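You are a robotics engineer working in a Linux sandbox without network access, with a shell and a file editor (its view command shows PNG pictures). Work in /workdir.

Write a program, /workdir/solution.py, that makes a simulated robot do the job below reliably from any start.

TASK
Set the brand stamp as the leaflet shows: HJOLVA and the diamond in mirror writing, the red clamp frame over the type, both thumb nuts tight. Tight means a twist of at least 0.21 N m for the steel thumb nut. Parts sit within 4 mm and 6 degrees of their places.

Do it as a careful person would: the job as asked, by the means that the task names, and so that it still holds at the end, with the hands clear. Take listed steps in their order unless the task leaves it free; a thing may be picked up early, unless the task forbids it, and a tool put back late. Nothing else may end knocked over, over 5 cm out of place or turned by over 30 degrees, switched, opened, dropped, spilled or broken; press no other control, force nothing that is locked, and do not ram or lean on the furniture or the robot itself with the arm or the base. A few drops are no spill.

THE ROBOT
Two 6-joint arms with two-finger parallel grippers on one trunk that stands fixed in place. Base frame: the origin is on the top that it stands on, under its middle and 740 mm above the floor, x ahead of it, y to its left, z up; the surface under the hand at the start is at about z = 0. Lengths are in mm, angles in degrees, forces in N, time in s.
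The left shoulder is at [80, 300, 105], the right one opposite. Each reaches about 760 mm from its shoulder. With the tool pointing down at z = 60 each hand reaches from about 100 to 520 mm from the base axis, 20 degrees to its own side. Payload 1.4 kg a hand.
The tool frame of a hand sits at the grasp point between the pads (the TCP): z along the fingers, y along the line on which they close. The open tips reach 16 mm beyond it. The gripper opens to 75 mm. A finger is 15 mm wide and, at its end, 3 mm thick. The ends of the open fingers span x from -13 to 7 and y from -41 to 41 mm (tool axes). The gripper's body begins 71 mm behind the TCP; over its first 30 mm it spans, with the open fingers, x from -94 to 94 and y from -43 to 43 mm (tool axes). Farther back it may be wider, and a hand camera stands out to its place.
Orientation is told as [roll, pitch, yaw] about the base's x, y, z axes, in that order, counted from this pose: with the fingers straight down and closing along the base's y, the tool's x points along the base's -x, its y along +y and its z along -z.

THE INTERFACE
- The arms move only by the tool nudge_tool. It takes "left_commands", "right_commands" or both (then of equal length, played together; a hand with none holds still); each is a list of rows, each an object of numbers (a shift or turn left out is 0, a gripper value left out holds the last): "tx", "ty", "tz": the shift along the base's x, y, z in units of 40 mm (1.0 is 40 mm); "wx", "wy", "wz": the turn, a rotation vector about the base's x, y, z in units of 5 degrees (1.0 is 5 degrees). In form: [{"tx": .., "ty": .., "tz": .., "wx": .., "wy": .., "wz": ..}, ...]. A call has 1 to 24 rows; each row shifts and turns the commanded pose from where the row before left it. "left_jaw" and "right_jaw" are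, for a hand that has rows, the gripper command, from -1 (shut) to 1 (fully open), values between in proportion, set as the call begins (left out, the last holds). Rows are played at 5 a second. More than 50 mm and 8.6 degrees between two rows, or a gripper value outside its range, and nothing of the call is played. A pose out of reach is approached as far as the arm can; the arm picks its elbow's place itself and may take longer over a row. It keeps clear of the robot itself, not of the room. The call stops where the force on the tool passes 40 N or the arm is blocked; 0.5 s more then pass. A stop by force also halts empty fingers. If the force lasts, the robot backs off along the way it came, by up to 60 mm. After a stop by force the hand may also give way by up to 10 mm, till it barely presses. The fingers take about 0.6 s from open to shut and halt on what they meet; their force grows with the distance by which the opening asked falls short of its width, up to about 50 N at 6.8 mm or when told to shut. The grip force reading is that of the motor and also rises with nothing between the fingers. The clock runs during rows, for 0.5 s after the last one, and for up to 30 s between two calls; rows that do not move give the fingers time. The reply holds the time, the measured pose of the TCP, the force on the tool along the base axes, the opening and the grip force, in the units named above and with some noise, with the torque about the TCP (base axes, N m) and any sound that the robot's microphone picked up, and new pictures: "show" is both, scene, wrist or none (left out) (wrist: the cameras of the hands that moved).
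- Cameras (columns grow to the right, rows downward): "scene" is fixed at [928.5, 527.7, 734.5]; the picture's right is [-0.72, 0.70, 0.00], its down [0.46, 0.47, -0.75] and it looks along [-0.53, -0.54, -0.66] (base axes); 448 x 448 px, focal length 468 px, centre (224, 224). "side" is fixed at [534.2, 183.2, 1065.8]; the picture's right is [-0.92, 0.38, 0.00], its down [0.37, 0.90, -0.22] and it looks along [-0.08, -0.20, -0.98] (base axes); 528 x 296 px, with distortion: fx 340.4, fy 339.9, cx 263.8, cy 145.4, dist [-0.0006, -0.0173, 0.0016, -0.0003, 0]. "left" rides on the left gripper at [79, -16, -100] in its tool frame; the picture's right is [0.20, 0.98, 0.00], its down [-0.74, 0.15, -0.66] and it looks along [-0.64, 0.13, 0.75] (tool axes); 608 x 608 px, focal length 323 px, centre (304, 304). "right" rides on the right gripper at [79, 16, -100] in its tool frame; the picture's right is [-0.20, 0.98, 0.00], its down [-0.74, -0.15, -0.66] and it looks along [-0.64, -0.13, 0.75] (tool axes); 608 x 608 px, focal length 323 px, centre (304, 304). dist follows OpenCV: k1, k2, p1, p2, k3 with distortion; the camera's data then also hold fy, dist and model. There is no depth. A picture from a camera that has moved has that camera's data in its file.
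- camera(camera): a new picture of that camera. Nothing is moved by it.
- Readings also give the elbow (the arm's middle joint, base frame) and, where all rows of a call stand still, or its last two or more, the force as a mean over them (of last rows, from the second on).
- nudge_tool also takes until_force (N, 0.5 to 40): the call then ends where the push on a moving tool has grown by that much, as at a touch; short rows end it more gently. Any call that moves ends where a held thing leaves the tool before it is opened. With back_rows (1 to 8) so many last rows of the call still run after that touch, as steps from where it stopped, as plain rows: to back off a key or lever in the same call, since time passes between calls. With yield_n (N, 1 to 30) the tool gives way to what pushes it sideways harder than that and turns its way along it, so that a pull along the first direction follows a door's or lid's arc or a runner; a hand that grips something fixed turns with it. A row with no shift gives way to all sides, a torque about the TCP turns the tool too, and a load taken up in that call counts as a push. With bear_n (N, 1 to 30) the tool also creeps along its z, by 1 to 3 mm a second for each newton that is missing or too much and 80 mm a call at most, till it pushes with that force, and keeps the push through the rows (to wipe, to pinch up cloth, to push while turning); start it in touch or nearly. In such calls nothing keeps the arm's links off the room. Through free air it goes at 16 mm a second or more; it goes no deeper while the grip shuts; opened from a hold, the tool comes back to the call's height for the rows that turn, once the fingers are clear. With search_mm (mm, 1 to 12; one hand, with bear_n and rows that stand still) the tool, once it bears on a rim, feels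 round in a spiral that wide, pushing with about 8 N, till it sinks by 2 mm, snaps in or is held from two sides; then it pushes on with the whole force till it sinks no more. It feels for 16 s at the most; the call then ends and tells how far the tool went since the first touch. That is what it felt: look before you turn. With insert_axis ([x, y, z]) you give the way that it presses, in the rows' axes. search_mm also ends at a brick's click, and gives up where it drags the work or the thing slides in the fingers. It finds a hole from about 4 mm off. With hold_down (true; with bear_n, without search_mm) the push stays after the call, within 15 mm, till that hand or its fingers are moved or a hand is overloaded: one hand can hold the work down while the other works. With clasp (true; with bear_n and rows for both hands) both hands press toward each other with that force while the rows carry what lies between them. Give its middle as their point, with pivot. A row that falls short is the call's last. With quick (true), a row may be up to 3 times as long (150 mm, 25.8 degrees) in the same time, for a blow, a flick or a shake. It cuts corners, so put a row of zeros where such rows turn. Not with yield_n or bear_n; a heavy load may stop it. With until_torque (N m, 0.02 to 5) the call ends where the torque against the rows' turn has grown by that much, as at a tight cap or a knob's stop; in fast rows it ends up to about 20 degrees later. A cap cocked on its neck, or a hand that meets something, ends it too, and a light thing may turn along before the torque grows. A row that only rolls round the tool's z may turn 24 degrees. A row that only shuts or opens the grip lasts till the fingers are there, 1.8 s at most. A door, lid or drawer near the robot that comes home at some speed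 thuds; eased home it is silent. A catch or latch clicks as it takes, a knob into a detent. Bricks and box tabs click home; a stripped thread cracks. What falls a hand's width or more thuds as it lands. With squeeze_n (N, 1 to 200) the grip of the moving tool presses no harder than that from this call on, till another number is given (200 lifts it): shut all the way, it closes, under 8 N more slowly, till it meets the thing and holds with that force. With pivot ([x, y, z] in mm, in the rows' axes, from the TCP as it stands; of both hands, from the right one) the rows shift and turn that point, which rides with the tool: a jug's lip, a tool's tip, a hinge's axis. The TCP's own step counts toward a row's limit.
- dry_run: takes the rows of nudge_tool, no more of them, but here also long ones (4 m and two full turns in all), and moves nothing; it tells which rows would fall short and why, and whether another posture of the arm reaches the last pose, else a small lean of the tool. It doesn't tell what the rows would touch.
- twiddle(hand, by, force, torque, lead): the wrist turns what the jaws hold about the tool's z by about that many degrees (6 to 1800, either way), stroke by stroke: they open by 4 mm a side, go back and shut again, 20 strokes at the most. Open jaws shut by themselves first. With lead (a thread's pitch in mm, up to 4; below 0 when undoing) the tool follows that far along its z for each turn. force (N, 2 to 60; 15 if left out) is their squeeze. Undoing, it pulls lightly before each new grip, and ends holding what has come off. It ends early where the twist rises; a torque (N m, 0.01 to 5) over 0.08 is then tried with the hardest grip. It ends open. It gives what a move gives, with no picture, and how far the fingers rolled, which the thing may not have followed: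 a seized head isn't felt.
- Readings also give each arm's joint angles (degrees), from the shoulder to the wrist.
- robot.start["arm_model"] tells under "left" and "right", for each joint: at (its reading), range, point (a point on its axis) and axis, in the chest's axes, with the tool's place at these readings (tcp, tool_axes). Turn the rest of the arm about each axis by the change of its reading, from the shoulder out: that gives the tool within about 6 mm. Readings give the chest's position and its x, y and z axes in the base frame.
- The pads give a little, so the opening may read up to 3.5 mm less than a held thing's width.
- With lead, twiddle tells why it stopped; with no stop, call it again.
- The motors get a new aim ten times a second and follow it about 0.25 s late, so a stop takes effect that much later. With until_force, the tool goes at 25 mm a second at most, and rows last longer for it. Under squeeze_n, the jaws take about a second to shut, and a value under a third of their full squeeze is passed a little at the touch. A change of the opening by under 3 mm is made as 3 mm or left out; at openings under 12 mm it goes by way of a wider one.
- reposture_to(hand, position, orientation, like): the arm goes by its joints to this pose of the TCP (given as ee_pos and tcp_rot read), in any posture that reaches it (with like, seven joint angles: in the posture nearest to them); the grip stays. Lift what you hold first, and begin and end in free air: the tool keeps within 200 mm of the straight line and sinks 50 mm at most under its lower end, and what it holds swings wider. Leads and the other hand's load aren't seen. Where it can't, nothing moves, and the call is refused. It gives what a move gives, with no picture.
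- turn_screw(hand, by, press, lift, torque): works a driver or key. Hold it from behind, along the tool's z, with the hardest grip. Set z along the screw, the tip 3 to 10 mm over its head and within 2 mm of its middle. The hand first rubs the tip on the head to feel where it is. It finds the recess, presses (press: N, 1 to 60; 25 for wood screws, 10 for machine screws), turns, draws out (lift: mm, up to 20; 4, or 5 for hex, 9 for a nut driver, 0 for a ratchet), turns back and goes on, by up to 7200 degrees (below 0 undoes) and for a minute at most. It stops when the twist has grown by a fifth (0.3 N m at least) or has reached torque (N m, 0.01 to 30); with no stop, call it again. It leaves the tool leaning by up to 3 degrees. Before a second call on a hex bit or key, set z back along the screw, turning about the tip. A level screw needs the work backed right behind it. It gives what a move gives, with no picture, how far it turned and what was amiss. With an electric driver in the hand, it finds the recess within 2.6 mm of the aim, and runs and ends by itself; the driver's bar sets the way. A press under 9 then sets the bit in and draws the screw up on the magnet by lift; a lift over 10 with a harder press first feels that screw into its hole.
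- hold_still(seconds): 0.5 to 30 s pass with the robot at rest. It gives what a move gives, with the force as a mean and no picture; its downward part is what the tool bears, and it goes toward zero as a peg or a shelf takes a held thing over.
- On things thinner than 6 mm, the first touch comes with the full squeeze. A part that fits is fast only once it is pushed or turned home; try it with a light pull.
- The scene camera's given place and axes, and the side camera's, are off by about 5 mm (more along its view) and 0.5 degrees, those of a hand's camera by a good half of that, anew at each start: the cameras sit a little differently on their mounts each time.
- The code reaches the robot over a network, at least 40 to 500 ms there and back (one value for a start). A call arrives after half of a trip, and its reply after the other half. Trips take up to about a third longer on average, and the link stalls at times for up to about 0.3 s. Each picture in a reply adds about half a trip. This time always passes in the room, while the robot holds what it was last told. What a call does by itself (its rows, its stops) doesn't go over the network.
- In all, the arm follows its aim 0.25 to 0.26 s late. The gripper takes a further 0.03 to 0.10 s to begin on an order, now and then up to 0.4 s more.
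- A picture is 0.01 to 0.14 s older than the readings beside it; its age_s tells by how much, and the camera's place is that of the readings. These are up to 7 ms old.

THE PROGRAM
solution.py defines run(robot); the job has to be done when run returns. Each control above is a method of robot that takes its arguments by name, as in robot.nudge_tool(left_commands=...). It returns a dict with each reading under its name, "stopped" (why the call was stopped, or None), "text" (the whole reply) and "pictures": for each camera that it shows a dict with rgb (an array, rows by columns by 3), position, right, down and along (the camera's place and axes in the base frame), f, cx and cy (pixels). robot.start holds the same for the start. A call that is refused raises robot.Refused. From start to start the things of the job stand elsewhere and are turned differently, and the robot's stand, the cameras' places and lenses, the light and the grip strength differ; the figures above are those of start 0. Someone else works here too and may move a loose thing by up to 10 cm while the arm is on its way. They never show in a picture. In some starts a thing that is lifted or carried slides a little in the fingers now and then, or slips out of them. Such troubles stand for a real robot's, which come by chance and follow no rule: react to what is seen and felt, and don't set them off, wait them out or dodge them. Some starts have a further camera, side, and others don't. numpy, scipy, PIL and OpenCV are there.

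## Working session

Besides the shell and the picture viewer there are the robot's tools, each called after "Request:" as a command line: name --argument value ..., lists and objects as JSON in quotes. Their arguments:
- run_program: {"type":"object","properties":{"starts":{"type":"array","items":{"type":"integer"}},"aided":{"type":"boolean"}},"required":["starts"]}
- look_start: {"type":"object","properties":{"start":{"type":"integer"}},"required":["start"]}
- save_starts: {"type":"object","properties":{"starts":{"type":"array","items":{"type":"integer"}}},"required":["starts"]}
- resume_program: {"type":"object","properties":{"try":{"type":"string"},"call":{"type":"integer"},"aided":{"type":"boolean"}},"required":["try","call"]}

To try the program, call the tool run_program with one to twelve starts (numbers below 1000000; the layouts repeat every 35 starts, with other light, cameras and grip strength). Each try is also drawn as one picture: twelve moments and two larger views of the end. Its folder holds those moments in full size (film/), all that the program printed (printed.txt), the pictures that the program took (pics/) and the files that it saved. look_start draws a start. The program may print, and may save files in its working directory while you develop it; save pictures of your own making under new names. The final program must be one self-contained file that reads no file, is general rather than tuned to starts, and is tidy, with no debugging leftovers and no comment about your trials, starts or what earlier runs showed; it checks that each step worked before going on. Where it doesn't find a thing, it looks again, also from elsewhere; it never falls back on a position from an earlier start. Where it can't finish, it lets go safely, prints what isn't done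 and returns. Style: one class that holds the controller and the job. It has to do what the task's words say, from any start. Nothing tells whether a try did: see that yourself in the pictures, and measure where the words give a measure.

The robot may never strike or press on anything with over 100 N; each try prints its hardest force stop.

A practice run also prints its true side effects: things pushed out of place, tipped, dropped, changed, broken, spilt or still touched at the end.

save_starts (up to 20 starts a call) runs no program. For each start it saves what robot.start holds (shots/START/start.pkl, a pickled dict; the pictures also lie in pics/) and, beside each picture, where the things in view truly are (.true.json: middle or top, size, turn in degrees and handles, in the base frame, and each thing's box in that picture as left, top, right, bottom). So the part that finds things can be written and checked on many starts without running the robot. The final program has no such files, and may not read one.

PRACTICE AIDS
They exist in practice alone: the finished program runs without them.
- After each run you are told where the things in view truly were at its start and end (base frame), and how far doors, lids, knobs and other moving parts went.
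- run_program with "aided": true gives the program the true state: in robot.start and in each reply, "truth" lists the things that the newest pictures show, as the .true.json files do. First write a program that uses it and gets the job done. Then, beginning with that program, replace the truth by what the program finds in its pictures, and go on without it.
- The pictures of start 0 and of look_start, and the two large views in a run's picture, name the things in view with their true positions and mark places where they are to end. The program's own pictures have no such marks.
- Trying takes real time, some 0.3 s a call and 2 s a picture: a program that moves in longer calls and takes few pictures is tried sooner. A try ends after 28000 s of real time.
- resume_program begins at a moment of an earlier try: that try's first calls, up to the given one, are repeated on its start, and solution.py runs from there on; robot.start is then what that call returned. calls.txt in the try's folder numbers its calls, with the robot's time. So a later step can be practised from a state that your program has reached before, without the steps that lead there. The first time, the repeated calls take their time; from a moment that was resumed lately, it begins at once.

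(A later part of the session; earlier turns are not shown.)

```bash
cd /workdir && sed -n 1,440p src/f_job.py
```

```text
# ---------------------------------------------------------------- the job
LOOSE = ["chase", *WIDTH, "frame", *NUTS]
RELEASE = {"frame": 68, **dict.fromkeys(NUTS, 37)}       # the opening that lets a fitted part go
TWIST = .34                                              # N m that a nut has to bear, with a margin over the task's
DRAG_STEP = 20
Sighting = namedtuple("Sighting", "side joints pose weight spot quality")


class Typesetter:
    """Drives both arms, keeps a map of the parts and sets the stamp. A step that fails raises RuntimeError."""

    def __init__(self, robot):
        self.robot, self.reply = robot, robot.start
        self.calibration = {side: CALIBRATION.copy() for side in SIDE}
        self.aim, self.goal, self.trail, self.first = {}, {}, {}, {}
        self.parking, self.working = {}, None
        self.held, self.in_hand = None, None      # the part in the working hand, and its pose in the tool's frame
        self.spots, self.guesses = [], []         # every place (x, y, yaw) where a part has been seen standing
        self.spot = {}                            # for each part on the table, which of these it stands at
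        self.seated = {}                          # for each part in the stamp, its pose on the chase
        self.astray = {}                          # for each part that neither stands nor sits right, its pose
        self.last_at, self.glimpsed = {}, {}      # where parts that are off the map were last, and where they seemed to be
        self.confirmed = None                     # the part that a look from a good viewpoint has just found in its place
        self.hand_checked = False                 # whether the newest picture has shown how the held part sits
        self.regrip = False                       # whether the held part has to be stood on the table and taken anew
        self.doubtful = None                      # a part of the stamp that may be what keeps the next one out
        self.misses = dict.fromkeys(LOOSE, 0)     # how often fitting each part has failed
        self.lane = []                            # boxes round the room that has to stay free for the next move
        self.relays, self.stud = dict.fromkeys(LOOSE, 0), {}
        self.sightings, self.covariance = [], np.diag(np.tile(CALIBRATION_SD, 2) ** 2)
        self.leaflet, self.surveyed, self.snapshots, self.view = None, False, [], None
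        self.tight = set()
        self.target, self.failures = None, []     # the arm and tool pose last aimed for, and those that went wrong

    # ------------------------------------------------------------ moving an arm
    def reading(self, side):
        rotation = Rotation.from_euler("xyz", self.reply[side + "_tcp_rot"], degrees=True).as_matrix()
        return inverse(side, pose_of(rotation @ DOWN[:3, :3], self.reply[side + "_ee_pos"]))

    def joints(self, side):
        q = self.reading(side)
        return q + BEND * own_weight(side, q) - PLAY * np.tanh((self.aim.get(side, q) - q) / .3)

    def tool(self, side):
        return true_tool(side, self.joints(side), self.calibration[side])

    def mount(self, side):
        return true_mount(side, self.calibration[side])

    def joints_for(self, side, tool):
        return inverse(side, inv(foot_error(side, self.calibration[side])) @ tool) - self.calibration[side][:6]

    def opening(self, side):
        return self.reply[side + "_width"]

    def restate_aim(self, side):
        """Gives the motors their aim outright, as rows only shift it and their small errors add up."""
        tool = forward(side, self.aim[side])
        angles = Rotation.from_matrix(tool[:3, :3] @ DOWN[:3, :3].T).as_euler("xyz", degrees=True)
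        with suppress(self.robot.Refused):
            self.reply = self.robot.reposture_to(hand=side, position=tool[:3, 3].tolist(), orientation=angles.tolist(),
                                                 like=list(self.reply[side + "_joint angles"]))

    def take_over(self, side):
        """Makes the pose where the arm stands its aim."""
        q = self.reading(side)
        self.goal[side], self.trail[side] = self.joints(side), np.zeros(6)
        self.aim[side] = np.clip(q - DROOP * own_weight(side, q), LOW + 1, HIGH - 1)
        self.restate_aim(side)

    def play(self, side, aims, opening=None, show="none", **options):
        """Sends the motors through a list of joint aims."""
        aims = np.vstack([self.aim[side], aims])
        tools = forward(side, aims)
        steps = untwist(inv(tools[:-1]) @ tools[1:])
        counts = np.maximum(norm(steps[:, :3]) / 45, norm(steps[:, 3:]) / 8.2).astype(int) + 1
        aims = np.vstack([aims[0]] + [np.linspace(a, b, n + 1)[1:] for a, b, n in zip(aims, aims[1:], counts)])
        rows = rows_through(forward(side, aims))
        if opening is not None:
            options[side + "_jaw"] = float(np.clip(opening / 37.5 - 1, -1, 1))
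        for i in range(0, len(rows), 24):
            options[side + "_commands"] = rows[i:i + 24]
            self.reply = self.robot.nudge_tool(show=show if i + 24 >= len(rows) else "none", **options)
            self.aim[side] = aims[min(i + 24, len(rows))]
            if reason := self.reply["stopped"]:
                self.take_over(side)
                raise RuntimeError(f"the {side} arm was stopped: {reason}")

    def wait(self, side, rows=1, **options):
        self.play(side, [self.aim[side]] * rows, **options)

    def aim_for(self, side, q, trail, force=(0, 0, 0)):
        """The aim that brings the joints to q against gravity and friction, and pushes with a force."""
        weight = own_weight(side, q)
        load = 1.7 * (self.held is not None and self.held not in NUTS)
        return (q - (BEND + DROOP) * weight + trail * (FRICTION + PLAY + FRICTION_BY_LOAD * np.abs(weight))
                + aim_for_force(side, q, np.add(force, [0, 0, load])))

    def glide(self, side, path, force=(0, 0, 0), **options):
        if leeway(path).min() < -2:
            raise RuntimeError(f"the {side} arm does not reach that far")
        trails = []
        for step in np.diff(np.vstack([self.goal[side], path]), axis=0):
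            self.trail[side] = np.clip(self.trail[side] + step / .15, -1, 1)
            trails.append(self.trail[side])
        aims = self.aim_for(side, path, np.array(trails), force)
        self.goal[side] = path[-1]
        self.play(side, np.vstack([aims, aims[-1]]), **options)

    def line(self, side, tool, step=7., **options):
        start = true_tool(side, self.goal[side], self.calibration[side])
        way = untwist(inv(start) @ tool)
        count = int(max(norm(way[:3]), 3 * norm(way[3:])) / step) + 1
        self.glide(side, self.joints_for(side, between(start, tool, count)), **options)

    def push(self, side, force):
        self.glide(side, self.goal[side][None], force=force)

    def swing(self, side, waypoints, **options):
        path = [self.goal[side][None]]
        for q in waypoints:
            start = path[-1][-1]
            tools = forward(side, np.linspace(start, q, 21))
            steps = untwist(inv(tools[:-1]) @ tools[1:]) * 20
            t = np.linspace(0, 1, int(max(norm(steps[:, :3]).max() / 30, norm(steps[:, 3:]).max() / 6)) + 3)[1:, None]
            path.append(start + (t - .3 * np.sin(2 * np.pi * t) / (2 * np.pi)) * (q - start))
        self.glide(side, np.vstack(path[1:]), **options)
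        if np.abs(self.joints(side) - self.goal[side]).max() > 6:
            self.take_over(side)
            raise RuntimeError(f"the {side} arm did not arrive")

    def settle(self, side, tolerance=.8, tries=7):
        """Creeps against the joints' friction until the tool is where it should be."""
        for _ in range(tries):
            wanted, tool = true_tool(side, self.goal[side], self.calibration[side]), self.tool(side)
            miss = (tool - wanted)[:3, 3] * [1, 1, .5]
            if norm(miss) < tolerance and norm(untwist(tool @ inv(wanted))[3:]) < tolerance:
                return
            error = self.goal[side] - self.joints(side)
            way, off = np.sign(error), np.abs(error) > [.08, .2, .2, .15, .2, .3]
            expected = self.aim_for(side, self.goal[side], way)
            further = way * np.maximum(way * self.aim[side] + np.clip(.7 * np.abs(error), .12, 3), way * expected - .4)
            aim = np.where(way == np.sign(self.aim[side] - self.reading(side)), further, expected - .15 * way)
            self.trail[side] = np.where(off, way, self.trail[side])
            self.play(side, [np.where(off, aim, self.aim[side])] * 3)

    def wiggle(self, side, sideways, down, axes=np.eye(2, 3)):
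        """Pushes down and, in turn, toward all sides."""
        aim = self.aim_for(side, self.goal[side], self.trail[side] * [0, 1, 1, 0, 0, 0], [0, 0, -down])
        circle = sideways * np.array(arc(0, 0, 1, 1, 0, 720, 22)) @ axes
        self.play(side, [aim + aim_for_force(side, self.goal[side], force) for force in circle] + [aim])

    # ------------------------------------------------------------ finding a way
    def balls(self, side, opening):
        held = [placed(self.in_hand, part_balls(self.held))] if self.held and side == self.working else []
        return np.vstack([hand_balls(side, opening), *held])

    def other_arm(self, side):
        other = next(s for s in SIDE if s != side)
        balls = arm_balls(other, self.parking.get(other, self.goal[other]), self.calibration[other], hand_balls(other, 14))
        return np.vstack([balls, *[(60, 300 * SIDE[other], z, 55) for z in (20, 90)]])

    def room(self, side, without=()):
        boxes = [box for name in [*self.spot, *self.seated, *self.astray] if name not in without
                 for box in solids(name, self.pose(name), 0 if name == "chase" or name in self.seated else 3)]
        return Room(boxes, self.leaflet, self.other_arm(side), 0 if self.surveyed else 45)

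    def travel(self, side, goal, opening=None):
        if self.working not in (None, side):
            self.park()
        self.working = side
        hand = self.balls(side, max(opening or 0, self.opening(side)))
        waypoints = route(side, self.goal[side], goal, self.calibration[side], hand, self.room(side))
        if waypoints is None:
            raise RuntimeError(f"there is no clear way for the {side} arm")
        self.swing(side, waypoints, opening=opening)
        self.restate_aim(side)

    def approach(self, side, tool, height=HOVER, opening=None):
        """Takes the hand to a pose above a tool pose, and makes sure that the robot lets it go down from there."""
        self.target = side, tool
        self.travel(side, self.joints_for(side, above(tool, height)), opening)
        aims = [self.aim[side], self.aim_for(side, self.joints_for(side, tool), 0)]
        if "body" in self.robot.dry_run(**{side + "_commands": rows_through(forward(side, aims))})["text"]:
            raise RuntimeError(f"the {side} hand would come too close to the robot")

    def park(self):
        if self.working:
            self.travel(self.working, self.parking[self.working], 14)
        self.working = None

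    def strain(self, side, tools):
        """How awkward it is for an arm to come down to each tool pose; infinite out of reach."""
        q = self.joints_for(side, np.stack([tools, above(tools)]))
        room = leeway(q).min(0)
        return np.where(room > 3, 20 / np.maximum(room, 1) + (np.nan_to_num(q[0, ..., 4]) / 35) ** 2, np.inf)

    def effort(self, side, tools, opening, room):
        """The strain, with a cost for tight room on top."""
        cost, opening = self.strain(side, tools), np.broadcast_to(opening, len(tools))
        for arm, failed in self.failures:
            apart = untwist(inv(failed) @ tools)
            cost += 5 * (arm == side) * ((norm(apart[:, :3]) < 30) & (norm(apart[:, 3:]) < 26))
        for width in np.unique(opening):
            i = np.nonzero(np.isfinite(cost) & (opening == width))[0]
            for height in (0, 20, HOVER):
                q, hand = self.joints_for(side, above(tools[i], height)), hand_balls(side, width)
                gap = np.minimum(clearance(arm_balls(side, q, self.calibration[side], hand), room), own_clearance(side, q, hand))
                cost[i] += np.where(gap > 0, np.maximum(8 - gap, 0) / 6, np.inf)
                i = i[gap > 0]
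        return cost

    # ------------------------------------------------------------ the map
    def pose(self, name):
        if name in self.seated:
            return self.pose("chase") @ self.seated[name]
        return self.astray[name] if name in self.astray else planar(*self.spots[self.spot[name]])

    def forget(self, name):
        """Takes a part off the map. The chase, which others rest on, keeps a place that has yet to be confirmed."""
        pose = self.pose(name)
        self.last_at[name] = pose[:2, 3]
        for places in (self.spot, self.seated, self.astray, self.glimpsed):
            places.pop(name, None)
        if name == "chase":
            self.enter(name, pose)

    def enter(self, name, pose):
        """Gives a part a new place on the table, where no other part can stand."""
        for other in list(self.spot):
            if other not in BARS and name not in BARS and norm((self.pose(other) - pose)[:2, 3]) < 17:
                self.forget(other)
        self.astray.pop(name, None)
        self.spot[name] = len(self.spots)
        self.spots.append(np.array([pose[0, 3], pose[1, 3], yaw_of(pose)]))
        self.guesses.append(self.spots[-1])

    def misfits(self, sightings, state):
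        calibration, spots = dict(zip(SIDE, state[:34].reshape(2, -1))), state[34:].reshape(-1, 3)
        sides, q, seen, weights, spot, _ = (np.array(column) for column in zip(*sightings))
        for side in set(sides):
            i = sides == side
            seen[i] = true_tool(side, q[i], calibration[side]) @ true_mount(side, calibration[side]) @ seen[i]
        return (weights @ untwist(inv(seen) @ planar(*spots[spot].T))[..., None])[..., 0]

    def linearise(self, sightings, state):
        misfits = self.misfits(sightings, state)
        slopes = np.zeros(misfits.shape + state.shape)
        starts = [np.array([17 * (s.side == "right") for s in sightings]), np.array([34 + 3 * s.spot for s in sightings])]
        for start, size in zip(starts, (17, 3)):
            for k in range(size):
                step = np.zeros_like(state)
                step[start + k] = .01
                slopes[np.arange(len(start)), :, start + k] = (self.misfits(sightings, state + step) - misfits) / .01
        return misfits, slopes

    def state(self):
        return np.concatenate([*self.calibration.values(), *self.spots])

    def solve(self):
        """Adjusts both arms' calibration and all places to all sightings."""
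        state, expected = self.state(), np.concatenate([CALIBRATION, CALIBRATION, *self.guesses])
        prior = 1 / np.r_[CALIBRATION_SD, CALIBRATION_SD, [40, 40, 15] * len(self.spots)] ** 2
        for _ in range(3):
            misfits, slopes = self.linearise(self.sightings, state)
            trust = np.minimum(1, 3 / norm(misfits))[:, None]
            slopes, misfits = (slopes * trust[..., None] ** .5).reshape(-1, len(state)), (misfits * trust ** .5).ravel()
            info, pull = slopes.T @ slopes + np.diag(prior), slopes.T @ misfits + prior * (state - expected)
            for k, (side, (q, position)) in enumerate(self.first.items()):
                own = slice(17 * k, 17 * k + 17)
                miss = np.array([true_tool(side, q, c)[:3, 3] - position for c in state[own] + .01 * np.eye(18, 17, -1)])
                slope = (miss[1:] - miss[0]) / .01
                info[own, own] += slope @ slope.T
                pull[own] += slope @ miss[0]
            self.covariance = np.linalg.inv(info)
            state = state - self.covariance @ pull
        self.calibration, self.spots = dict(zip(SIDE, state[:34].reshape(2, -1))), list(state[34:].reshape(-1, 3))

    def sighting(self, name, fit):
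        return Sighting(self.view.side, self.view.joints, fit.pose, fit_weight(fit, SHAPE[name]), self.spot.get(name), fit.quality)

    def surprise(self, name, fit):
        """How badly a fit agrees with the place where the part was: about 6 if it is still there."""
        if name not in self.spot:
            return np.inf
        misfit, slope = (a[0] for a in self.linearise([self.sighting(name, fit)], self.state()))
        covariance = np.diag(np.tile([9., 9, 4], len(self.spots) + 12)[2:])
        covariance[:len(self.covariance), :len(self.covariance)] = self.covariance
        return misfit @ np.linalg.solve(slope @ covariance @ slope.T + np.eye(6), misfit)

    def best_quality(self, name):
        """How well a part has been seen at its place on the map."""
        return max((s.quality for s in self.sightings if s.spot == self.spot.get(name)), default=0)

    def note(self, name, fit):
        """Enters a part that was seen on the table. Returns False if the fit is too poor to overrule the map."""
        surprise, pose = self.surprise(name, fit), self.camera() @ fit.pose
        self.say("  saw", name, "q %.2f n %d s %.0f" % (fit.quality, fit.count, surprise), untwist(pose) if surprise > 70 else "")  #dbg
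        if surprise > 70:
            moved = norm((pose - self.pose(name))[:2, 3]) if name in self.spot else np.inf
            distant = norm(app(fit.pose, SHAPE[name].middle)) > 280 and fit.quality < self.best_quality(name) + .05
            if self.best_quality(name) and moved < (25 if distant else 10 if name == "chase" and self.seated else 0):
                return True
            whole = name not in BARS or agreement(self.view, SHAPE[name], fit.pose, self.scene(name))[0] > .4
            if fit.quality * whole < min(self.best_quality(name), .91 if name == "chase" else .87):
                return False
            if self.surveyed and name == "frame" and (pose[2, 3] > 6 or pose[2, 2] < .995):
                self.spot.pop(name, None)
                self.astray[name] = pose
                return True
            self.enter(name, pose)
        self.sightings.append(self.sighting(name, fit))
        return True

    # ------------------------------------------------------------ looking
    def camera(self):
        return true_tool(self.view.side, self.view.joints, self.calibration[self.view.side]) @ self.mount(self.view.side)

    def scene(self, name):
        """The parts that may hide this one in the newest picture, or lie behind it."""
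        back = inv(self.camera())
        names = [*self.seated, "chase"] if "chase" in self.spot else []
        held = [(SHAPE[self.held], inv(self.mount(self.view.side)) @ self.in_hand)] if self.held not in (None, name) else []
        return [(SHAPE[other], back @ self.pose(other)) for other in names if other != name] + held

    def measure(self, name, poses, spread, reaches=(8, 5, 3, 2.5), known=False):
        """The best fit of a part from some poses in the room, if the newest picture bears it out."""
        others = self.scene(name)
        fit = best_fit(self.view, SHAPE[name], [inv(self.camera()) @ pose for pose in poses], spread, others, reaches)
        if fit is None:
            return None
        quality, count, colour = (.77, 17, .45) if name in WIDTH else (.8, 17, .85) if name in NUTS else (.75, 40, .7)
        if (known or name not in NUTS) and fit.quality > .85 and fit.count > 2 * count:
            colour /= 2
        if known and name in BARS:
            quality, count = (.65 - .2 * (name == self.held), 0) if fit.count > 85 else (quality, 20)
        elif name == self.held:
            count = 12
        sharp = fit.quality > quality + .1 * (fit.count < 32) and fit.count >= count
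        if sharp and agreement(self.view, SHAPE[name], fit.pose, others)[1] > colour:
            return fit
        self.say("  no", name, "q %.2f n %d" % (fit.quality, fit.count), np.array(agreement(self.view, SHAPE[name], fit.pose, others))) if fit.quality > .6 else None  #dbg
        return None

    def snap(self, side):
        self.wait(side, show="wrist")
        rgb, camera = self.reply["pictures"][side]["rgb"], self.tool(side) @ self.mount(side)
        free = beside_hand(self.mount(side), self.opening(side)) & beside_balls(camera, self.other_arm(side))
        if not self.surveyed:
            self.snapshots.append((side, self.joints(side), rgb, free))
        if self.leaflet is not None:
            free = free & beside_leaflet(camera, self.leaflet)
        self.view = View(side, self.joints(side), balanced(rgb, camera, free), free)
        self.keep()  #dbg

    def same_way_round(self, name, pose):
        turned = name in EITHER_WAY_ROUND and name in self.spot and self.pose(name)[:2, 0] @ pose[:2, 0] < 0
        return pose @ turn(2, 180 * turned)

    def look(self, side, expected=None):
        """Takes a wrist picture and enters all that it shows. Returns the names of the parts that were seen."""
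        self.snap(side)
        self.say("look", side)  #dbg
        if self.held:
            self.check_hand(side)
        camera, fits = self.camera(), {}
        wanted = [name for name in LOOSE if name not in self.seated and name != self.held]
        for name, pose in find_types(self.view, camera):
            if name in wanted and not fits.get(name) and not self.on_chase(pose):
                poses = self.same_way_round(name, pose) @ turn(2, [0, 15, -15, 30, -30] if name == "O" else [0])
                fits[name] = self.measure(name, poses, [15, 15, 15, 4, 4, 6])
                self.glimpsed[name] = pose[:2, 3]
        for name in BARS:
            if name in wanted:
                fits[name] = self.bar_in_view(name)
        fits.update(self.nuts_in_view([name for name in NUTS if name in wanted]))
        seen = [name for name, fit in fits.items() if fit and self.note(name, fit)]
        if expected in self.spot and expected not in seen and (fit := self.follow(expected)) and self.note(expected, fit):
            seen.append(expected)
        if seen:
            self.solve()
        lost = [name for name in wanted if self.surveyed and name not in self.spot and name not in seen and name != "chase"]
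        return seen + [name for name in lost if self.find_astray(name)]

    def find_astray(self, name):
        """Whether the newest picture shows a part that has toppled or has come to lie on top of others."""
        camera = self.camera()
        fit = self.follow(name) if name in self.astray and name not in NUTS else None
        if name in WIDTH and not (fit and fit.quality > .9):
            fit = self.toppled_type(name, fit)
        elif name == "frame" and not fit:
            found = [find_bar(self.view, camera, name, level) for level in (12, 26, 40)]
            poses = [pose @ shift(x) for x in (0, 14, -14) for pose, share in found if share > .4]
            fit = self.measure(name, poses, [12, 12, 12, 10, 8, 4], (14, 8, 5, 3, 2.5))
        elif name in NUTS:
            poses = [pose for level in (RIM, NUT_HOME, STUD_TOP - 2, FLOOR + GLYPH_TOP) for pose in find_nuts(self.view, camera, level)
                     if -4 < min(self.gap(name, pose, other) for other in ["chase", *self.seated]) < 2.5 and not self.is_other_nut(name, pose)]
            fit = self.measure(name, poses, [8, 8, .1, 10, 10, 1], known=True)
        if fit:
            self.astray[name] = camera @ fit.pose
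            self.say("  astray", name, untwist(self.astray[name]), "tilt %.0f q %.2f n %d" % (np.degrees(np.arccos(self.astray[name][2, 2])), fit.quality, fit.count))  #dbg
        return bool(fit)

    def is_other_nut(self, name, pose):
        ray = unit(pose[:3, 3] - self.camera()[:3, 3])
        return any(norm(np.cross(ray, (self.pose(nut) - pose)[:3, 3])) < 18 for nut in NUTS if nut != name and not self.is_lost(nut) and nut != self.held)

    def toppled_type(self, name, fit):
        """A fit of a type, lying anyhow, to brass that the map does not explain; or the given fit, if none is better."""
        camera = self.camera()
        parts = [(SHAPE[other], inv(camera) @ self.pose(other)) for other in self.spot] + self.scene(name)
        starts = [[pose] for level in (FLOOR, RIM) for kind, pose in find_types(self.view, camera, level)
                  if kind == name and self.on_chase(shift(*pose[:2, 3]))]
        for pixel, patch in brass_blobs(self.view, parts):
            spot = on_plane(camera, pixel[None], WAIST)[0]
            if norm(spot - camera[:3, 3]) < 450 and abs(spot[1]) < 600:
                poses, cover = outline_poses(camera, name, pixel, patch, FLOOR * self.on_chase(shift(*spot)))
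                self.say("  blob", spot, "%.2f" % cover)  #dbg
                if cover > .65:
                    self.glimpsed[name] = spot[:2]
                if cover > .75 and norm(spot - camera[:3, 3]) < 330:
                    starts.append(poses)
        for poses in starts:
            found = self.measure(name, poses, [7, 7, 7, 8, 8, 8])
            if found and found.count >= 28 and found.quality > .88 and not (fit and fit.quality > found.quality - .05):
                fit = found
        return fit

    def follow(self, name):
        """A part's fit near the pose where it is thought to be."""
        poses = shift([0, 4, -4, 0, 0], [0, 0, 0, 4, -4]) @ self.pose(name)
        return self.measure(name, poses, [6, 6, 6, 2, 2, 1] if name in NUTS else [6, 6, 6, 3, 3, 4], known=True)

    def share_in_view(self, name):
        return agreement(self.view, SHAPE[name], inv(self.camera()) @ self.pose(name), self.scene(name))[0]

    def on_chase(self, pose):
        return "chase" in self.spot and box_distance(app(inv(self.pose("chase")), pose[:3, 3]), SHAPE["chase"].half) < 5

    def bar_in_view(self, name):
```

```bash
cd /workdir && sed -n 441,880p src/f_job.py
```

```text
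        """The chase's or the frame's fit. A view of a part of it says little about where it lies along its length."""
        filled = name == "chase" and bool(self.seated)
        pose, share = find_bar(self.view, self.camera(), name, filled=filled)
        poses = [*self.same_way_round(name, pose) @ turn(2, [0, 180][:1 + filled])] if share > .4 else []
        shifted = [pose @ shift(x) for x in (0, 14, -14) for pose in poses]
        if name in self.spot:
            slides = (0, 14, -14) if self.share_in_view(name) > .45 else (0,)
            shifted = [self.pose(name) @ shift(x) for x in slides] + shifted
        return self.measure(name, shifted, [12, 12, 12, 3, 3, 3])

    def nuts_in_view(self, names):
        """The nuts look alike, so each one that is seen is taken for the one that it fits best."""
        poses = [pose for pose in find_nuts(self.view, self.camera()) if not self.on_chase(pose)] if names else []
        fits = [fit for pose in poses if (fit := self.measure(NUTS[0], [pose], [8, 8, 5, 2, 2, 1]))]
        pairs = []
        for k, fit in enumerate(fits):
            for name in names:
                if name not in self.spot:
                    pairs.append((70, k, name))
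                elif norm((self.camera() @ fit.pose - self.pose(name))[:2, 3]) < 130:
                    pairs.append((self.surprise(name, fit), k, name))
        taken = {}
        for _, k, name in sorted(pairs):
            if name not in taken and k not in taken.values():
                taken[name] = k
        return {name: fits[k] for name, k in taken.items()}

    def check_hand(self, side):
        """Measures how the held part sits in the fingers. It slides downward, if at all, and a picture tells its distance poorly."""
        if self.opening(side) < 15:
            raise RuntimeError(f"the {self.held} has left the fingers")
        tool, mount = self.tool(side), self.mount(side)
        if self.held == "frame":
            self.in_hand = frame_in_hand(self.view, mount, self.in_hand)
        pose = tool @ self.in_hand
        slides = [shift(z=z) @ pose for z in (0, -5, -10)] + [tool @ shift(x) @ self.in_hand for x in (5, -5)]
        fit = self.measure(self.held, [pose], [1.5] * 6, (4, 3, 2.5), known=True)
        slid = self.measure(self.held, slides, [4, 4, 4, 2, 2, 2] if self.held in NUTS else [6, 6, 6, 3, 5, 3], known=True)
        if slid and slid.quality > max(.86, fit.quality + .04 if fit else 0):
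            fit = slid
        self.hand_checked = bool(fit)
        if fit:
            seen, middle = mount @ fit.pose, SHAPE[self.held].middle
            ray, up = unit(app(seen, middle) - mount[:3, 3]), tool[2, :3]
            doubt = np.outer(ray, ray) * (70 / norm(SHAPE[self.held].half)) ** 2
            error = doubt @ np.linalg.solve(doubt + 25 * np.outer(up, up) + 2.25 * np.eye(3), app(seen, middle) - app(self.in_hand, middle))
            self.say("  in hand", untwist(inv(self.in_hand) @ shift(*-error) @ seen), "q %.2f n %d" % (fit.quality, fit.count), "ray %.1f" % (error @ ray))  #dbg
            self.in_hand = shift(*-error) @ seen

    def look_at(self, points, weights, used, expected=None):
        """Looks from the viewpoint that shows most of some weighted points. Returns the parts that were seen."""
        choices = []
        for side in [self.working] if self.held else SIDE:
            q = viewpoints(side)
            cameras = true_tool(side, q, self.calibration[side]) @ self.mount(side)
            gain = sight(cameras, points, well_inside(beside_hand(self.mount(side), 14))) @ weights
            gain *= (1 - np.abs(q - self.goal[side]).max(1) / 700) * (1 if side == self.working else .8)
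            for other, before in used:
                gain *= np.minimum(1, norm(q - before) / 50) if other == side else 1
            best = np.argsort(-gain)[:300]
            gap = clearance(arm_balls(side, q[best], self.calibration[side], self.balls(side, 14)), self.room(side))
            choices += [(gain[i], side, q[i]) for i in best[gap > 22][:1]]
        _, side, q = max(choices, key=lambda choice: choice[0])
        used.append((side, q))
        self.travel(side, q, None if self.held else 14)
        return self.look(side, expected)

    def is_lost(self, name):
        if name == "chase":
            return not self.best_quality(name)
        return name not in (*self.spot, *self.seated, *self.astray, self.held)

    def search(self, names, views=30):
        """Looks over the table, first of all where they were last, until these parts are on the map."""
        points = grid(np.arange(20, 860, 28), np.arange(-520, 600, 28), [20])
        weights = np.exp(-(norm(points[:, :2] - [330, 50]) / 480) ** 2)
        weights *= (leaflet_distance(self.leaflet, points) > 15) & (norm(points[:, :2] - POLE) > POLE_FOOT[0])
        for name in filter(self.is_lost, set(names) & set(self.last_at)):
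            weights *= 1 + 200 * np.exp(-(norm(points[:, :2] - self.last_at[name]) / 110) ** 4)
        used = []
        while missing := [name for name in names if self.is_lost(name)]:
            if len(used) == views:
                raise LookupError(f"the {' and the '.join(missing)} cannot be found")
            hints = [norm(points[:, :2] - self.glimpsed.pop(name)) < 30 for name in missing if name in self.glimpsed]
            self.look_at(points, weights + .1 * weights.sum() * sum(hints), used)
            for share, free in ((.85, self.view.free), (.55, beside_hand(self.mount(self.view.side), 14))):
                weights *= 1 - share * sight(self.camera(), points, well_inside(free))

    def inspect(self, name):
        """Looks at the whole of a part that is on the map, and searches for it if it is not there."""
        if name not in self.spot and name not in self.astray:
            return
        shape, pose, used = SHAPE[name], self.pose(name), []
        points = app(pose, shape.middle + shape.half * grid(np.linspace(-1, 1, 7), (-1, 1), [0]))
        if not any(name in self.look_at(points, np.ones(len(points)), used, name) for _ in range(2)):
            self.forget(name)
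            self.search([name])
        self.confirmed = name

    def place_leaflet(self, near=None):
        """Matches the leaflet's print to the pictures so far; to one arm's alone if the two arms' do not agree."""
        scene = self.robot.start["pictures"]["scene"]
        camera = pose_of(np.c_[scene["right"], scene["down"], scene["along"]], scene["position"])
        fixed = [(scene["rgb"], np.ones(scene["rgb"].shape[:2], bool), camera, scene["f"])] * (near is None)
        for sides in (SIDE, ["left"], ["right"]):
            pictures = [(rgb, free, true_tool(side, q, self.calibration[side]) @ self.mount(side), FOCAL)
                        for side, q, rgb, free in self.snapshots if side in sides]
            place, weight = find_leaflet(pictures + fixed, near)
            self.say("leaflet", sides, place, "%.2f" % weight)  #dbg
            if weight > .25:
                self.leaflet = planar(*place)
                return

    def look_round(self):
        """Finds the leaflet, which the arms must keep clear of, and parks them."""
        for side in SIDE:
            self.look(side)
        for swing, roll in ((22, 0), (38, 0), (22, 50), (22, -50)):
            for side in SIDE:
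                self.swing(side, [LOOKOUT + np.array([-swing, 0, 0, 0, 0, roll]) * SIDE[side]], opening=14)
                self.look(side)
            self.place_leaflet()
            if self.leaflet is not None:
                break
        else:
            raise RuntimeError("the leaflet has not been found")
        for name in [name for name in self.spot if leaflet_distance(self.leaflet, self.pose(name)[:3, 3]) < -15]:
            del self.spot[name]
        for side in SIDE:
            choices = PARKED + np.outer([0, -12, -25], np.eye(6)[0]) * SIDE[side]
            gap = clearance(arm_balls(side, choices, CALIBRATION, hand_balls(side, 14)), Room([], self.leaflet, None, 0))
            self.parking[side] = choices[np.argmax(np.minimum(gap, 35))]
            self.swing(side, [self.parking[side]])

    def survey(self, _):
        """Puts the leaflet and all parts on the map."""
        if len(self.parking) < len(SIDE):
            self.look_round()
        self.search(LOOSE)
        self.inspect("chase")
        self.place_leaflet([*self.leaflet[:2, 3], yaw_of(self.leaflet)])
        self.surveyed, self.snapshots = True, []
        self.audit()  #dbg
        return True

    # ------------------------------------------------------------ choosing a grip
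    def row_end(self, name):
        """Where along the chase the types before this one end."""
        before = list(WIDTH)[:list(WIDTH).index(name)]
        packed = sum(WIDTH[other] for other in before) - POCKET_END
        return max(packed, self.seated[before[-1]][0, 3] + WIDTH[before[-1]] / 2) if before else packed

    def goals(self, name):
        """The poses on the chase that are right for a part."""
        if name in NUTS:
            return shift(self.stud[name], 0, THREAD_START) @ turn(2, np.arange(0, 360, 20))
        place = shift(z=RIM) if name == "frame" else shift(min(self.row_end(name), POCKET_END - WIDTH[name]) + WIDTH[name] / 2, 0, FLOOR)
        return place @ turn(2, [0, 180] if name in EITHER_WAY_ROUND else [0])

    def fitting_effort(self, side, name, tools):
        """For each way to hold a part, what it costs to fit it so, and the best of its goals."""
        goals = self.goals(name)
        on_chase = (goals[:, None] @ tools).reshape(-1, 4, 4)
        _, first, same = np.unique(on_chase.round(2).reshape(-1, 16) + 0, axis=0, return_index=True, return_inverse=True)
        poses = self.pose("chase") @ on_chase[first]
        cost = self.effort(side, poses, RELEASE.get(name, 35), self.room(side, [name])) + self.strain(side, shift(z=25) @ poses)
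        cost = cost[same.ravel()].reshape(len(goals), -1)
        if name in NUTS:
            cost += (lean_of(tools) / 25) ** 4 / 2
        if name in WIDTH:
            cost += np.where(np.abs(tools[:, 1, 1]) > .99, 0, np.inf)
            cost += overhang(name, turn(2, yaw_of(goals))[:, None] @ tools) * {"diamond": 0, "J": .6, "H": 2}.get(name, .3)
        return cost.min(0), goals[cost.argmin(0)]

    def grip_options(self, name, use=None, without=()):
        """The best ways to take a part for a use, as (cost, arm, grip, opening, whether that grip itself serves the use)."""
        grips, options = grips_of(name, self.pose(name)), []
        serving, detour = dict.fromkeys(SIDE, np.inf), 0
        if name in self.astray:
            detour = righting_cost(grips.tool) * (name in WIDTH)
        elif use:
            serving = {side: use(side, name, grips.tool)[0] for side in SIDE}
            detour = min((cost + grips.cost).min() for cost in serving.values()) + 5 + 20 * self.relays[name]
            if np.isinf(detour):
                raise LookupError(f"no arm reaches to where the {name} has to go")
        tools = self.pose(name) @ turn(2, grips.skew) @ grips.tool
        for side in SIDE:
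            for spare, extra in ((24, 0), (13, 3), (7, 9)):
                opening = np.minimum(grips.width + spare + .4 * np.abs(grips.skew), 75)
                taking = self.effort(side, tools, opening, self.room(side, [name, *without])) + grips.cost + extra + .5 * (side != self.working)
                for direct, cost in ((True, taking + serving[side] + 5 * (grips.skew != 0)), (False, taking + detour)):
                    k = cost.argmin()
                    options.append((cost[k], side, Grip(*(column[k] for column in grips)), opening[k], direct))
        return sorted((option for option in options if np.isfinite(option[0])), key=lambda option: option[0])

    def choose_spot(self, side, name, use, release, rest):
        """The cost and the pose of a free place for the held part, from which an arm can take it on; or None."""
        spots = planar(*grid(np.arange(130, 500, 30), np.arange(-330, 361, 30), np.arange(0, 360, 30)).T)
        tools = spots @ release @ inv(self.in_hand)
        cost = self.strain(side, tools) + norm((tools - self.tool(side))[:, :2, 3]) / 400
        cost += norm((spots - self.pose("chase"))[:, :2, 3]) / 150 if use else remoteness(spots[:, :3, 3]) / 150
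        spots, tools, cost = (a[np.isfinite(cost)] for a in (spots, tools, cost))
        rooms = {other: self.room(other) for other in SIDE}
        free = clearance(placed(spots @ rest, part_balls(name)), rooms[side]._replace(floor=-99, boxes=rooms[side].boxes + self.lane))
        cost += np.where(free > 14, np.maximum(35 - free, 0) / 8, np.inf)
        grips, onward, totals = grips_of(name, rest), [], []
        for other in SIDE:
            serving = grips.cost + (righting_cost(grips.tool) if rest[2, 2] < .9 else use(other, name, grips.tool)[0] if use else 0)
            for k in np.argsort(serving)[:4]:
                onward.append((other, k))
                totals.append(cost + np.minimum(serving[k] + self.strain(other, spots @ rest @ grips.tool[k]), 500 + norm(spots[:, :2, 3] - [250, 0])))
        totals = np.array(totals)
        for option, i in zip(*np.unravel_index(np.argsort(totals, axis=None)[:1500], totals.shape)):
            (other, k), total = onward[option], totals[option, i]
            total += self.effort(side, tools[i:i + 1], min(self.opening(side) + 20, 75), rooms[side])[0]
            if total < 500:
                total += self.effort(other, spots[i:i + 1] @ rest @ grips.tool[k], min(grips.width[k] + 24, 75), rooms[other])[0]
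            if np.isfinite(total):
                return total, spots[i]
        return None

    # ------------------------------------------------------------ taking and putting down
    def take(self, side, name, grip, opening):
        """Takes a part and lifts it. Returns False if a look from close by calls for a new plan."""
        tool = self.pose(name) @ turn(2, grip.skew) @ grip.tool
        self.approach(side, tool, opening=opening)
        sure, self.confirmed = self.confirmed == name, None
        for height in (28, 0):
            seen = name in self.look(side, name)
            if name not in (*self.spot, *self.astray) or not (seen or sure or height == 0 and self.share_in_view(name) < .8):
                self.rise(side)
                self.inspect(name)
                raise RuntimeError(f"the {name} was not seen under the hand")
            planned, tool = tool, self.pose(name) @ turn(2, grip.skew) @ grip.tool
            change = untwist(inv(planned) @ tool)
            blocked = np.isinf(self.effort(side, tool[None], opening, self.room(side, [name]))[0])
            if blocked or max(norm(change[:3]), 1.4 * norm(change[3:])) > 14:
                self.rise(side)
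                return False
            self.line(side, above(tool, height), 5)
            self.settle(side, 1.3, 3)
        self.say("  pre", untwist(inv(tool) @ self.tool(side)))  #dbg
        if self.tool(side)[2, 3] - tool[2, 3] > 5:
            raise RuntimeError(f"the fingers did not get down beside the {name}")
        self.wait(side, 5, opening=0, squeeze_n=200)
        wider = self.opening(side) - grip.width
        in_hand = inv(turn(2, np.sign(grip.skew) * np.clip((wider + .4) / .26, 0, abs(grip.skew))) @ grip.tool)
        in_hand[[0, 2], 3] = (inv(self.tool(side)) @ self.pose(name))[[0, 2], 3]
        self.forget(name)
        self.say("  shut", self.opening(side))  #dbg
        if not -3.5 < wider < 2 + (2 * FOOT - grip.width if name in WIDTH and self.regrip else abs(grip.skew) / 3):
            raise RuntimeError(f"the fingers did not get hold of the {name}")
        self.held, self.in_hand = name, in_hand
        self.line(side, above(tool), 6)
        return True

    def let_go(self, side, opening):
        """Opens the fingers and draws them up."""
        self.held = None
        self.push(side, [0, 0, 0])
        self.wait(side, 3, opening=opening)
        self.rise(side)

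    def rise(self, side):
        tool = true_tool(side, self.goal[side], self.calibration[side])
        height = np.clip(88 - tool[2, 3], 0, HOVER)
        ways = np.array([shift(z=height) @ tool, above(tool, height)])
        self.line(side, ways[int(leeway(self.joints_for(side, ways[0])) < 1)], 6)

    def put_down(self, use=None):
        """Sets the held part on the table, upright if the hand can turn it so far."""
        side, name = self.working, self.held
        choices = [(cost + found[0], found[1] @ release, found[1] @ rest) for cost, release, rest in ways_down(name, self.in_hand)
                   if (found := self.choose_spot(side, name, use, release, rest))]
        if not choices:
            raise RuntimeError(f"there is no room to put the {name} down")
        _, release, rest = min(choices, key=lambda choice: choice[0])
        self.say("RELAY", name, untwist(release), "%.0f" % lean_of(release @ inv(self.in_hand)))  #dbg
        self.approach(side, release @ inv(self.in_hand))
        self.look(side)
        tool, opening, room = release @ inv(self.in_hand), min(self.opening(side) + 20, 75), self.room(side)
        if (clearance(placed(rest, part_balls(name)), room._replace(floor=-99)) < 6
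                or clearance(placed(tool, hand_balls(side, opening)), room._replace(floor=-8)) < -2):
            raise RuntimeError("the place is no longer free")
        self.line(side, above(tool, 10))
        self.settle(side, 1.5, 2)
        self.line(side, shift(z=-1) @ tool, 3, force=[0, 0, -2.5])
        pose = shift(*(self.tool(side) @ self.in_hand - release)[:2, 3]) @ rest
        self.relays[name] += 1
        if rest[2, 2] > .9:
            self.enter(name, pose)
        else:
            self.astray[name] = pose
        self.let_go(side, opening)
        if self.regrip:
            self.relays[name] = 0
            self.inspect(name)

    def fetch(self, name, use=None):
        """One move toward holding a part in a way that serves a use. Returns the goal for that use once it is held so."""
        if self.held not in (None, name):
            self.put_down()
        direct = not self.regrip
        if not self.held:
            self.search([name])
            options = self.grip_options(name, use)
            if not options:
                return self.make_room(name)
            cost, side, grip, opening, direct = options[0]
            self.say("PLAN", name, "%.1f" % cost, side, untwist(grip.tool @ DOWN), grip.skew, opening, direct)  #dbg
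            self.regrip = name in self.astray
            if not self.take(side, name, grip, opening):
                return None
        if use and direct:
            cost, goal = (a[0] for a in use(self.working, name, inv(self.in_hand)[None]))
            if np.isfinite(cost):
                return goal
        self.put_down(use)
        return None

    # ------------------------------------------------------------ bringing things within reach
    def gap(self, name, pose, other):
        """How far a part at these poses lies from another part."""
        balls = placed(pose, part_balls(name))
        return np.min([box_distance(app(back, balls[..., :3]), half) - balls[..., 3]
                       for back, half in solids(other, self.pose(other), 0)], (0, -1))

    def make_room(self, name):
        """Takes away a neighbour that keeps the fingers from a part."""
        self.inspect(name)
        others = [other for other in [*self.spot, *self.astray] if other not in (name, "chase")]
        others = sorted(others, key=lambda other: self.gap(name, self.pose(name), other))[:4] + ["chase"]
        for count in range(len(others) + 1):
            if self.grip_options(name, without=others[:count]):
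                break
        else:
            raise RuntimeError(f"the fingers cannot get at the {name}")
        for other in reversed(others[:count]):
            if other == "chase" and "frame" not in self.seated and not self.on_chase(self.pose(name)):
                return self.drag_chase(name)
            if other != "chase" and self.grip_options(other):
                self.lane = solids(name, self.pose(name), 110)
                return self.fetch(other)
        return None

    def trailing(self, stud, heading):
        """The chase's poses, a step apart, as it trails after a stud that is pulled one way."""
        head, tail = app(self.pose("chase"), [(stud, 0, 0), (-.47 * stud, 0, 0)])
        poses = []
        for point in app(planar(*head[:2], heading), np.outer(np.arange(17), [DRAG_STEP, 0, 0])):
            axis = unit(point - tail)
            tail = point - 1.47 * STUD * axis
            poses.append(planar(*(point - STUD * axis)[:2], np.degrees(np.arctan2(stud * axis[1], stud * axis[0]))))
        return np.array(poses)

    def choose_drag(self, hemmed):
        """The arm, its poses along the way, the chase's poses, and the parts that lie in that way."""
        options, loose = [], [name for name in [*self.spot, *self.astray] if name != "chase"]
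        around, lean = grid(np.arange(0, 360, 15), (0, 10, 20, 30, 38)).T
        for stud, aside in grid((-STUD, STUD), np.arange(-90, 91, 15)):
            poses = self.trailing(stud, yaw_of(self.pose("chase")) + 180 * (stud < 0) + aside)
            balls, tips = placed(poses, part_balls("chase")), app(poses, [(stud, 0, 0), (-stud, 0, 0)])
            gaps = {name: self.gap("chase", poses, name) for name in loose}
            cost = np.maximum(remoteness(tips).max(1) - 490, 0) / 6 + np.arange(len(poses)) / 5 + abs(aside) / 25
            for name, gap in gaps.items():
                cost += np.maximum.accumulate(gap < np.minimum(14, gap[0] - .5)) * (2 if remoteness(self.pose(name)[:3, 3]) < 620 else 99)
            if hemmed:
                cost[(gaps[hemmed] < gaps[hemmed][0] + 45) | (gaps[hemmed].min() < gaps[hemmed][0] - .5)] = np.inf
            gap = clearance(balls, Room([], self.leaflet, None, -99))
            cost[np.maximum.accumulate(gap < min(15, gap[0] - .5)) | (np.arange(len(poses)) < 2)] = np.inf
            tools = shift(*tips[:, 0, :2].T, RIM + 2)[:, None] @ grip_pose("chase", around, lean)
            slip = np.cross(tools[0, :, :3, 1], unit(tips[-1, 0] - tips[0, 0]))[:, 2]
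            for side in SIDE:
                strain = self.strain(side, tools)
                total = cost[:, None] + np.maximum.accumulate(strain) + (lean / 22) ** 2 + 5 * slip ** 2
                for end, k in zip(*np.unravel_index(np.argsort(total, axis=None)[:4], total.shape)):
                    in_way = [name for name, gap in gaps.items() if gap[:end + 1].min() < min(14, gap[0] - .5)]
                    effort = self.effort(side, tools[[0, end // 2, end], k], 24, self.room(side, LOOSE)).max()
                    options.append((total[end, k] + effort, side, tools[:end + 1, k], poses[:end + 1], in_way))
        cost, *choice = min(options, key=lambda option: option[0])
        if np.isinf(cost):
            raise LookupError("the chase is out of reach")
        self.say("DRAG %.1f" % cost, choice[0], untwist(choice[2][-1]), "%.0f" % lean_of(choice[1][0]), choice[3])  #dbg
        return choice

    def draw_chase(self, _):
        """One move toward having both ends of the chase within reach. Returns whether they are."""
        if self.held:
            self.put_down()
        self.search(LOOSE)
        if remoteness(app(self.pose("chase"), [(-STUD, 0, 0), (STUD, 0, 0)])).max() < 578:
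            self.lane = []
            return True
        self.drag_chase()
        return False

    def drag_chase(self, hemmed=None):
        """Pulls the chase by a stud, toward the arms or away from a part that it hems in; or first clears its way."""
        side, tools, poses, in_way = self.choose_drag(hemmed)
        self.lane = [box for pose in [*poses[:-1:2], poses[-1]] for box in solids("chase", pose, 15)[:1]]
        if in_way:
            self.fetch(in_way[0])
            return
        self.approach(side, tools[0], 45, 24)
        point = app(inv(poses[0]), tools[0, :3, 3])
        tools = shift(*(app(self.confirm_chase(side, point), point) - tools[0, :3, 3])) @ tools
        self.line(side, above(tools[0], 20))
        self.settle(side, 1.5, 3)
        self.line(side, tools[0], 4)
        self.settle(side, 1.5, 3)
        self.wait(side, 5, opening=0, squeeze_n=200)
        self.say("  stud", self.opening(side))  #dbg
        if not 4 < self.opening(side) < 11:
            self.forget("chase")
            raise RuntimeError("the fingers did not get hold of the stud")
        way, pull, step = unit((tools[-1] - tools[0])[:3, 3]), 6., 1
        try:
            for _ in range(len(tools) + 15):
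                self.line(side, tools[step], 4, force=pull * way)
                lag = way @ (tools[step] - self.tool(side))[:3, 3]
                self.say("  pull %.1f lag %.1f" % (pull, lag), untwist(inv(tools[step]) @ self.tool(side)), self.reply[side + "_ft_force"])  #dbg
                pull = np.clip(pull + np.clip(lag / 5, -3, 3), 0, 30)
                if lag < 12 and (step := step + 1) == len(tools):
                    break
        finally:
            self.enter("chase", poses[norm((tools - self.tool(side))[:, :3, 3]).argmin()])
            self.forget("chase")
        self.goal[side] = self.joints(side)
        self.let_go(side, 24)
        self.inspect("chase")

    def raking_effort(self, far, side, name, tools):
        """For each way to hold the frame, what it costs to sweep a far part closer with it, and the frame's first and last pose."""
        heading, hand, tilt = grid(np.arange(0, 360, 5), (-90, 90), (5, 11) if far in NUTS else (5, 13, 21)).T
        part, lengths, room = self.pose(far), np.arange(0, 230, 22)[:, None], self.room(side, [name, far])._replace(floor=-99)
        starts = planar(*part[:2, 3], heading)
        behind, overlap = (48, 28) if far in NUTS else (52, 36 - tilt / 2)
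        rakes = starts @ shift(-behind) @ turn(2, hand) @ shift(overlap, 0, -7) @ turn(1, tilt) @ shift(-FRAME_END)
        moves = pose_of(np.eye(3), lengths[..., None] * starts[:, :3, 0])
        gap, left = clearance(placed(moves @ part, part_balls(far)), room), awkwardness((moves @ part)[..., :3, 3])
```

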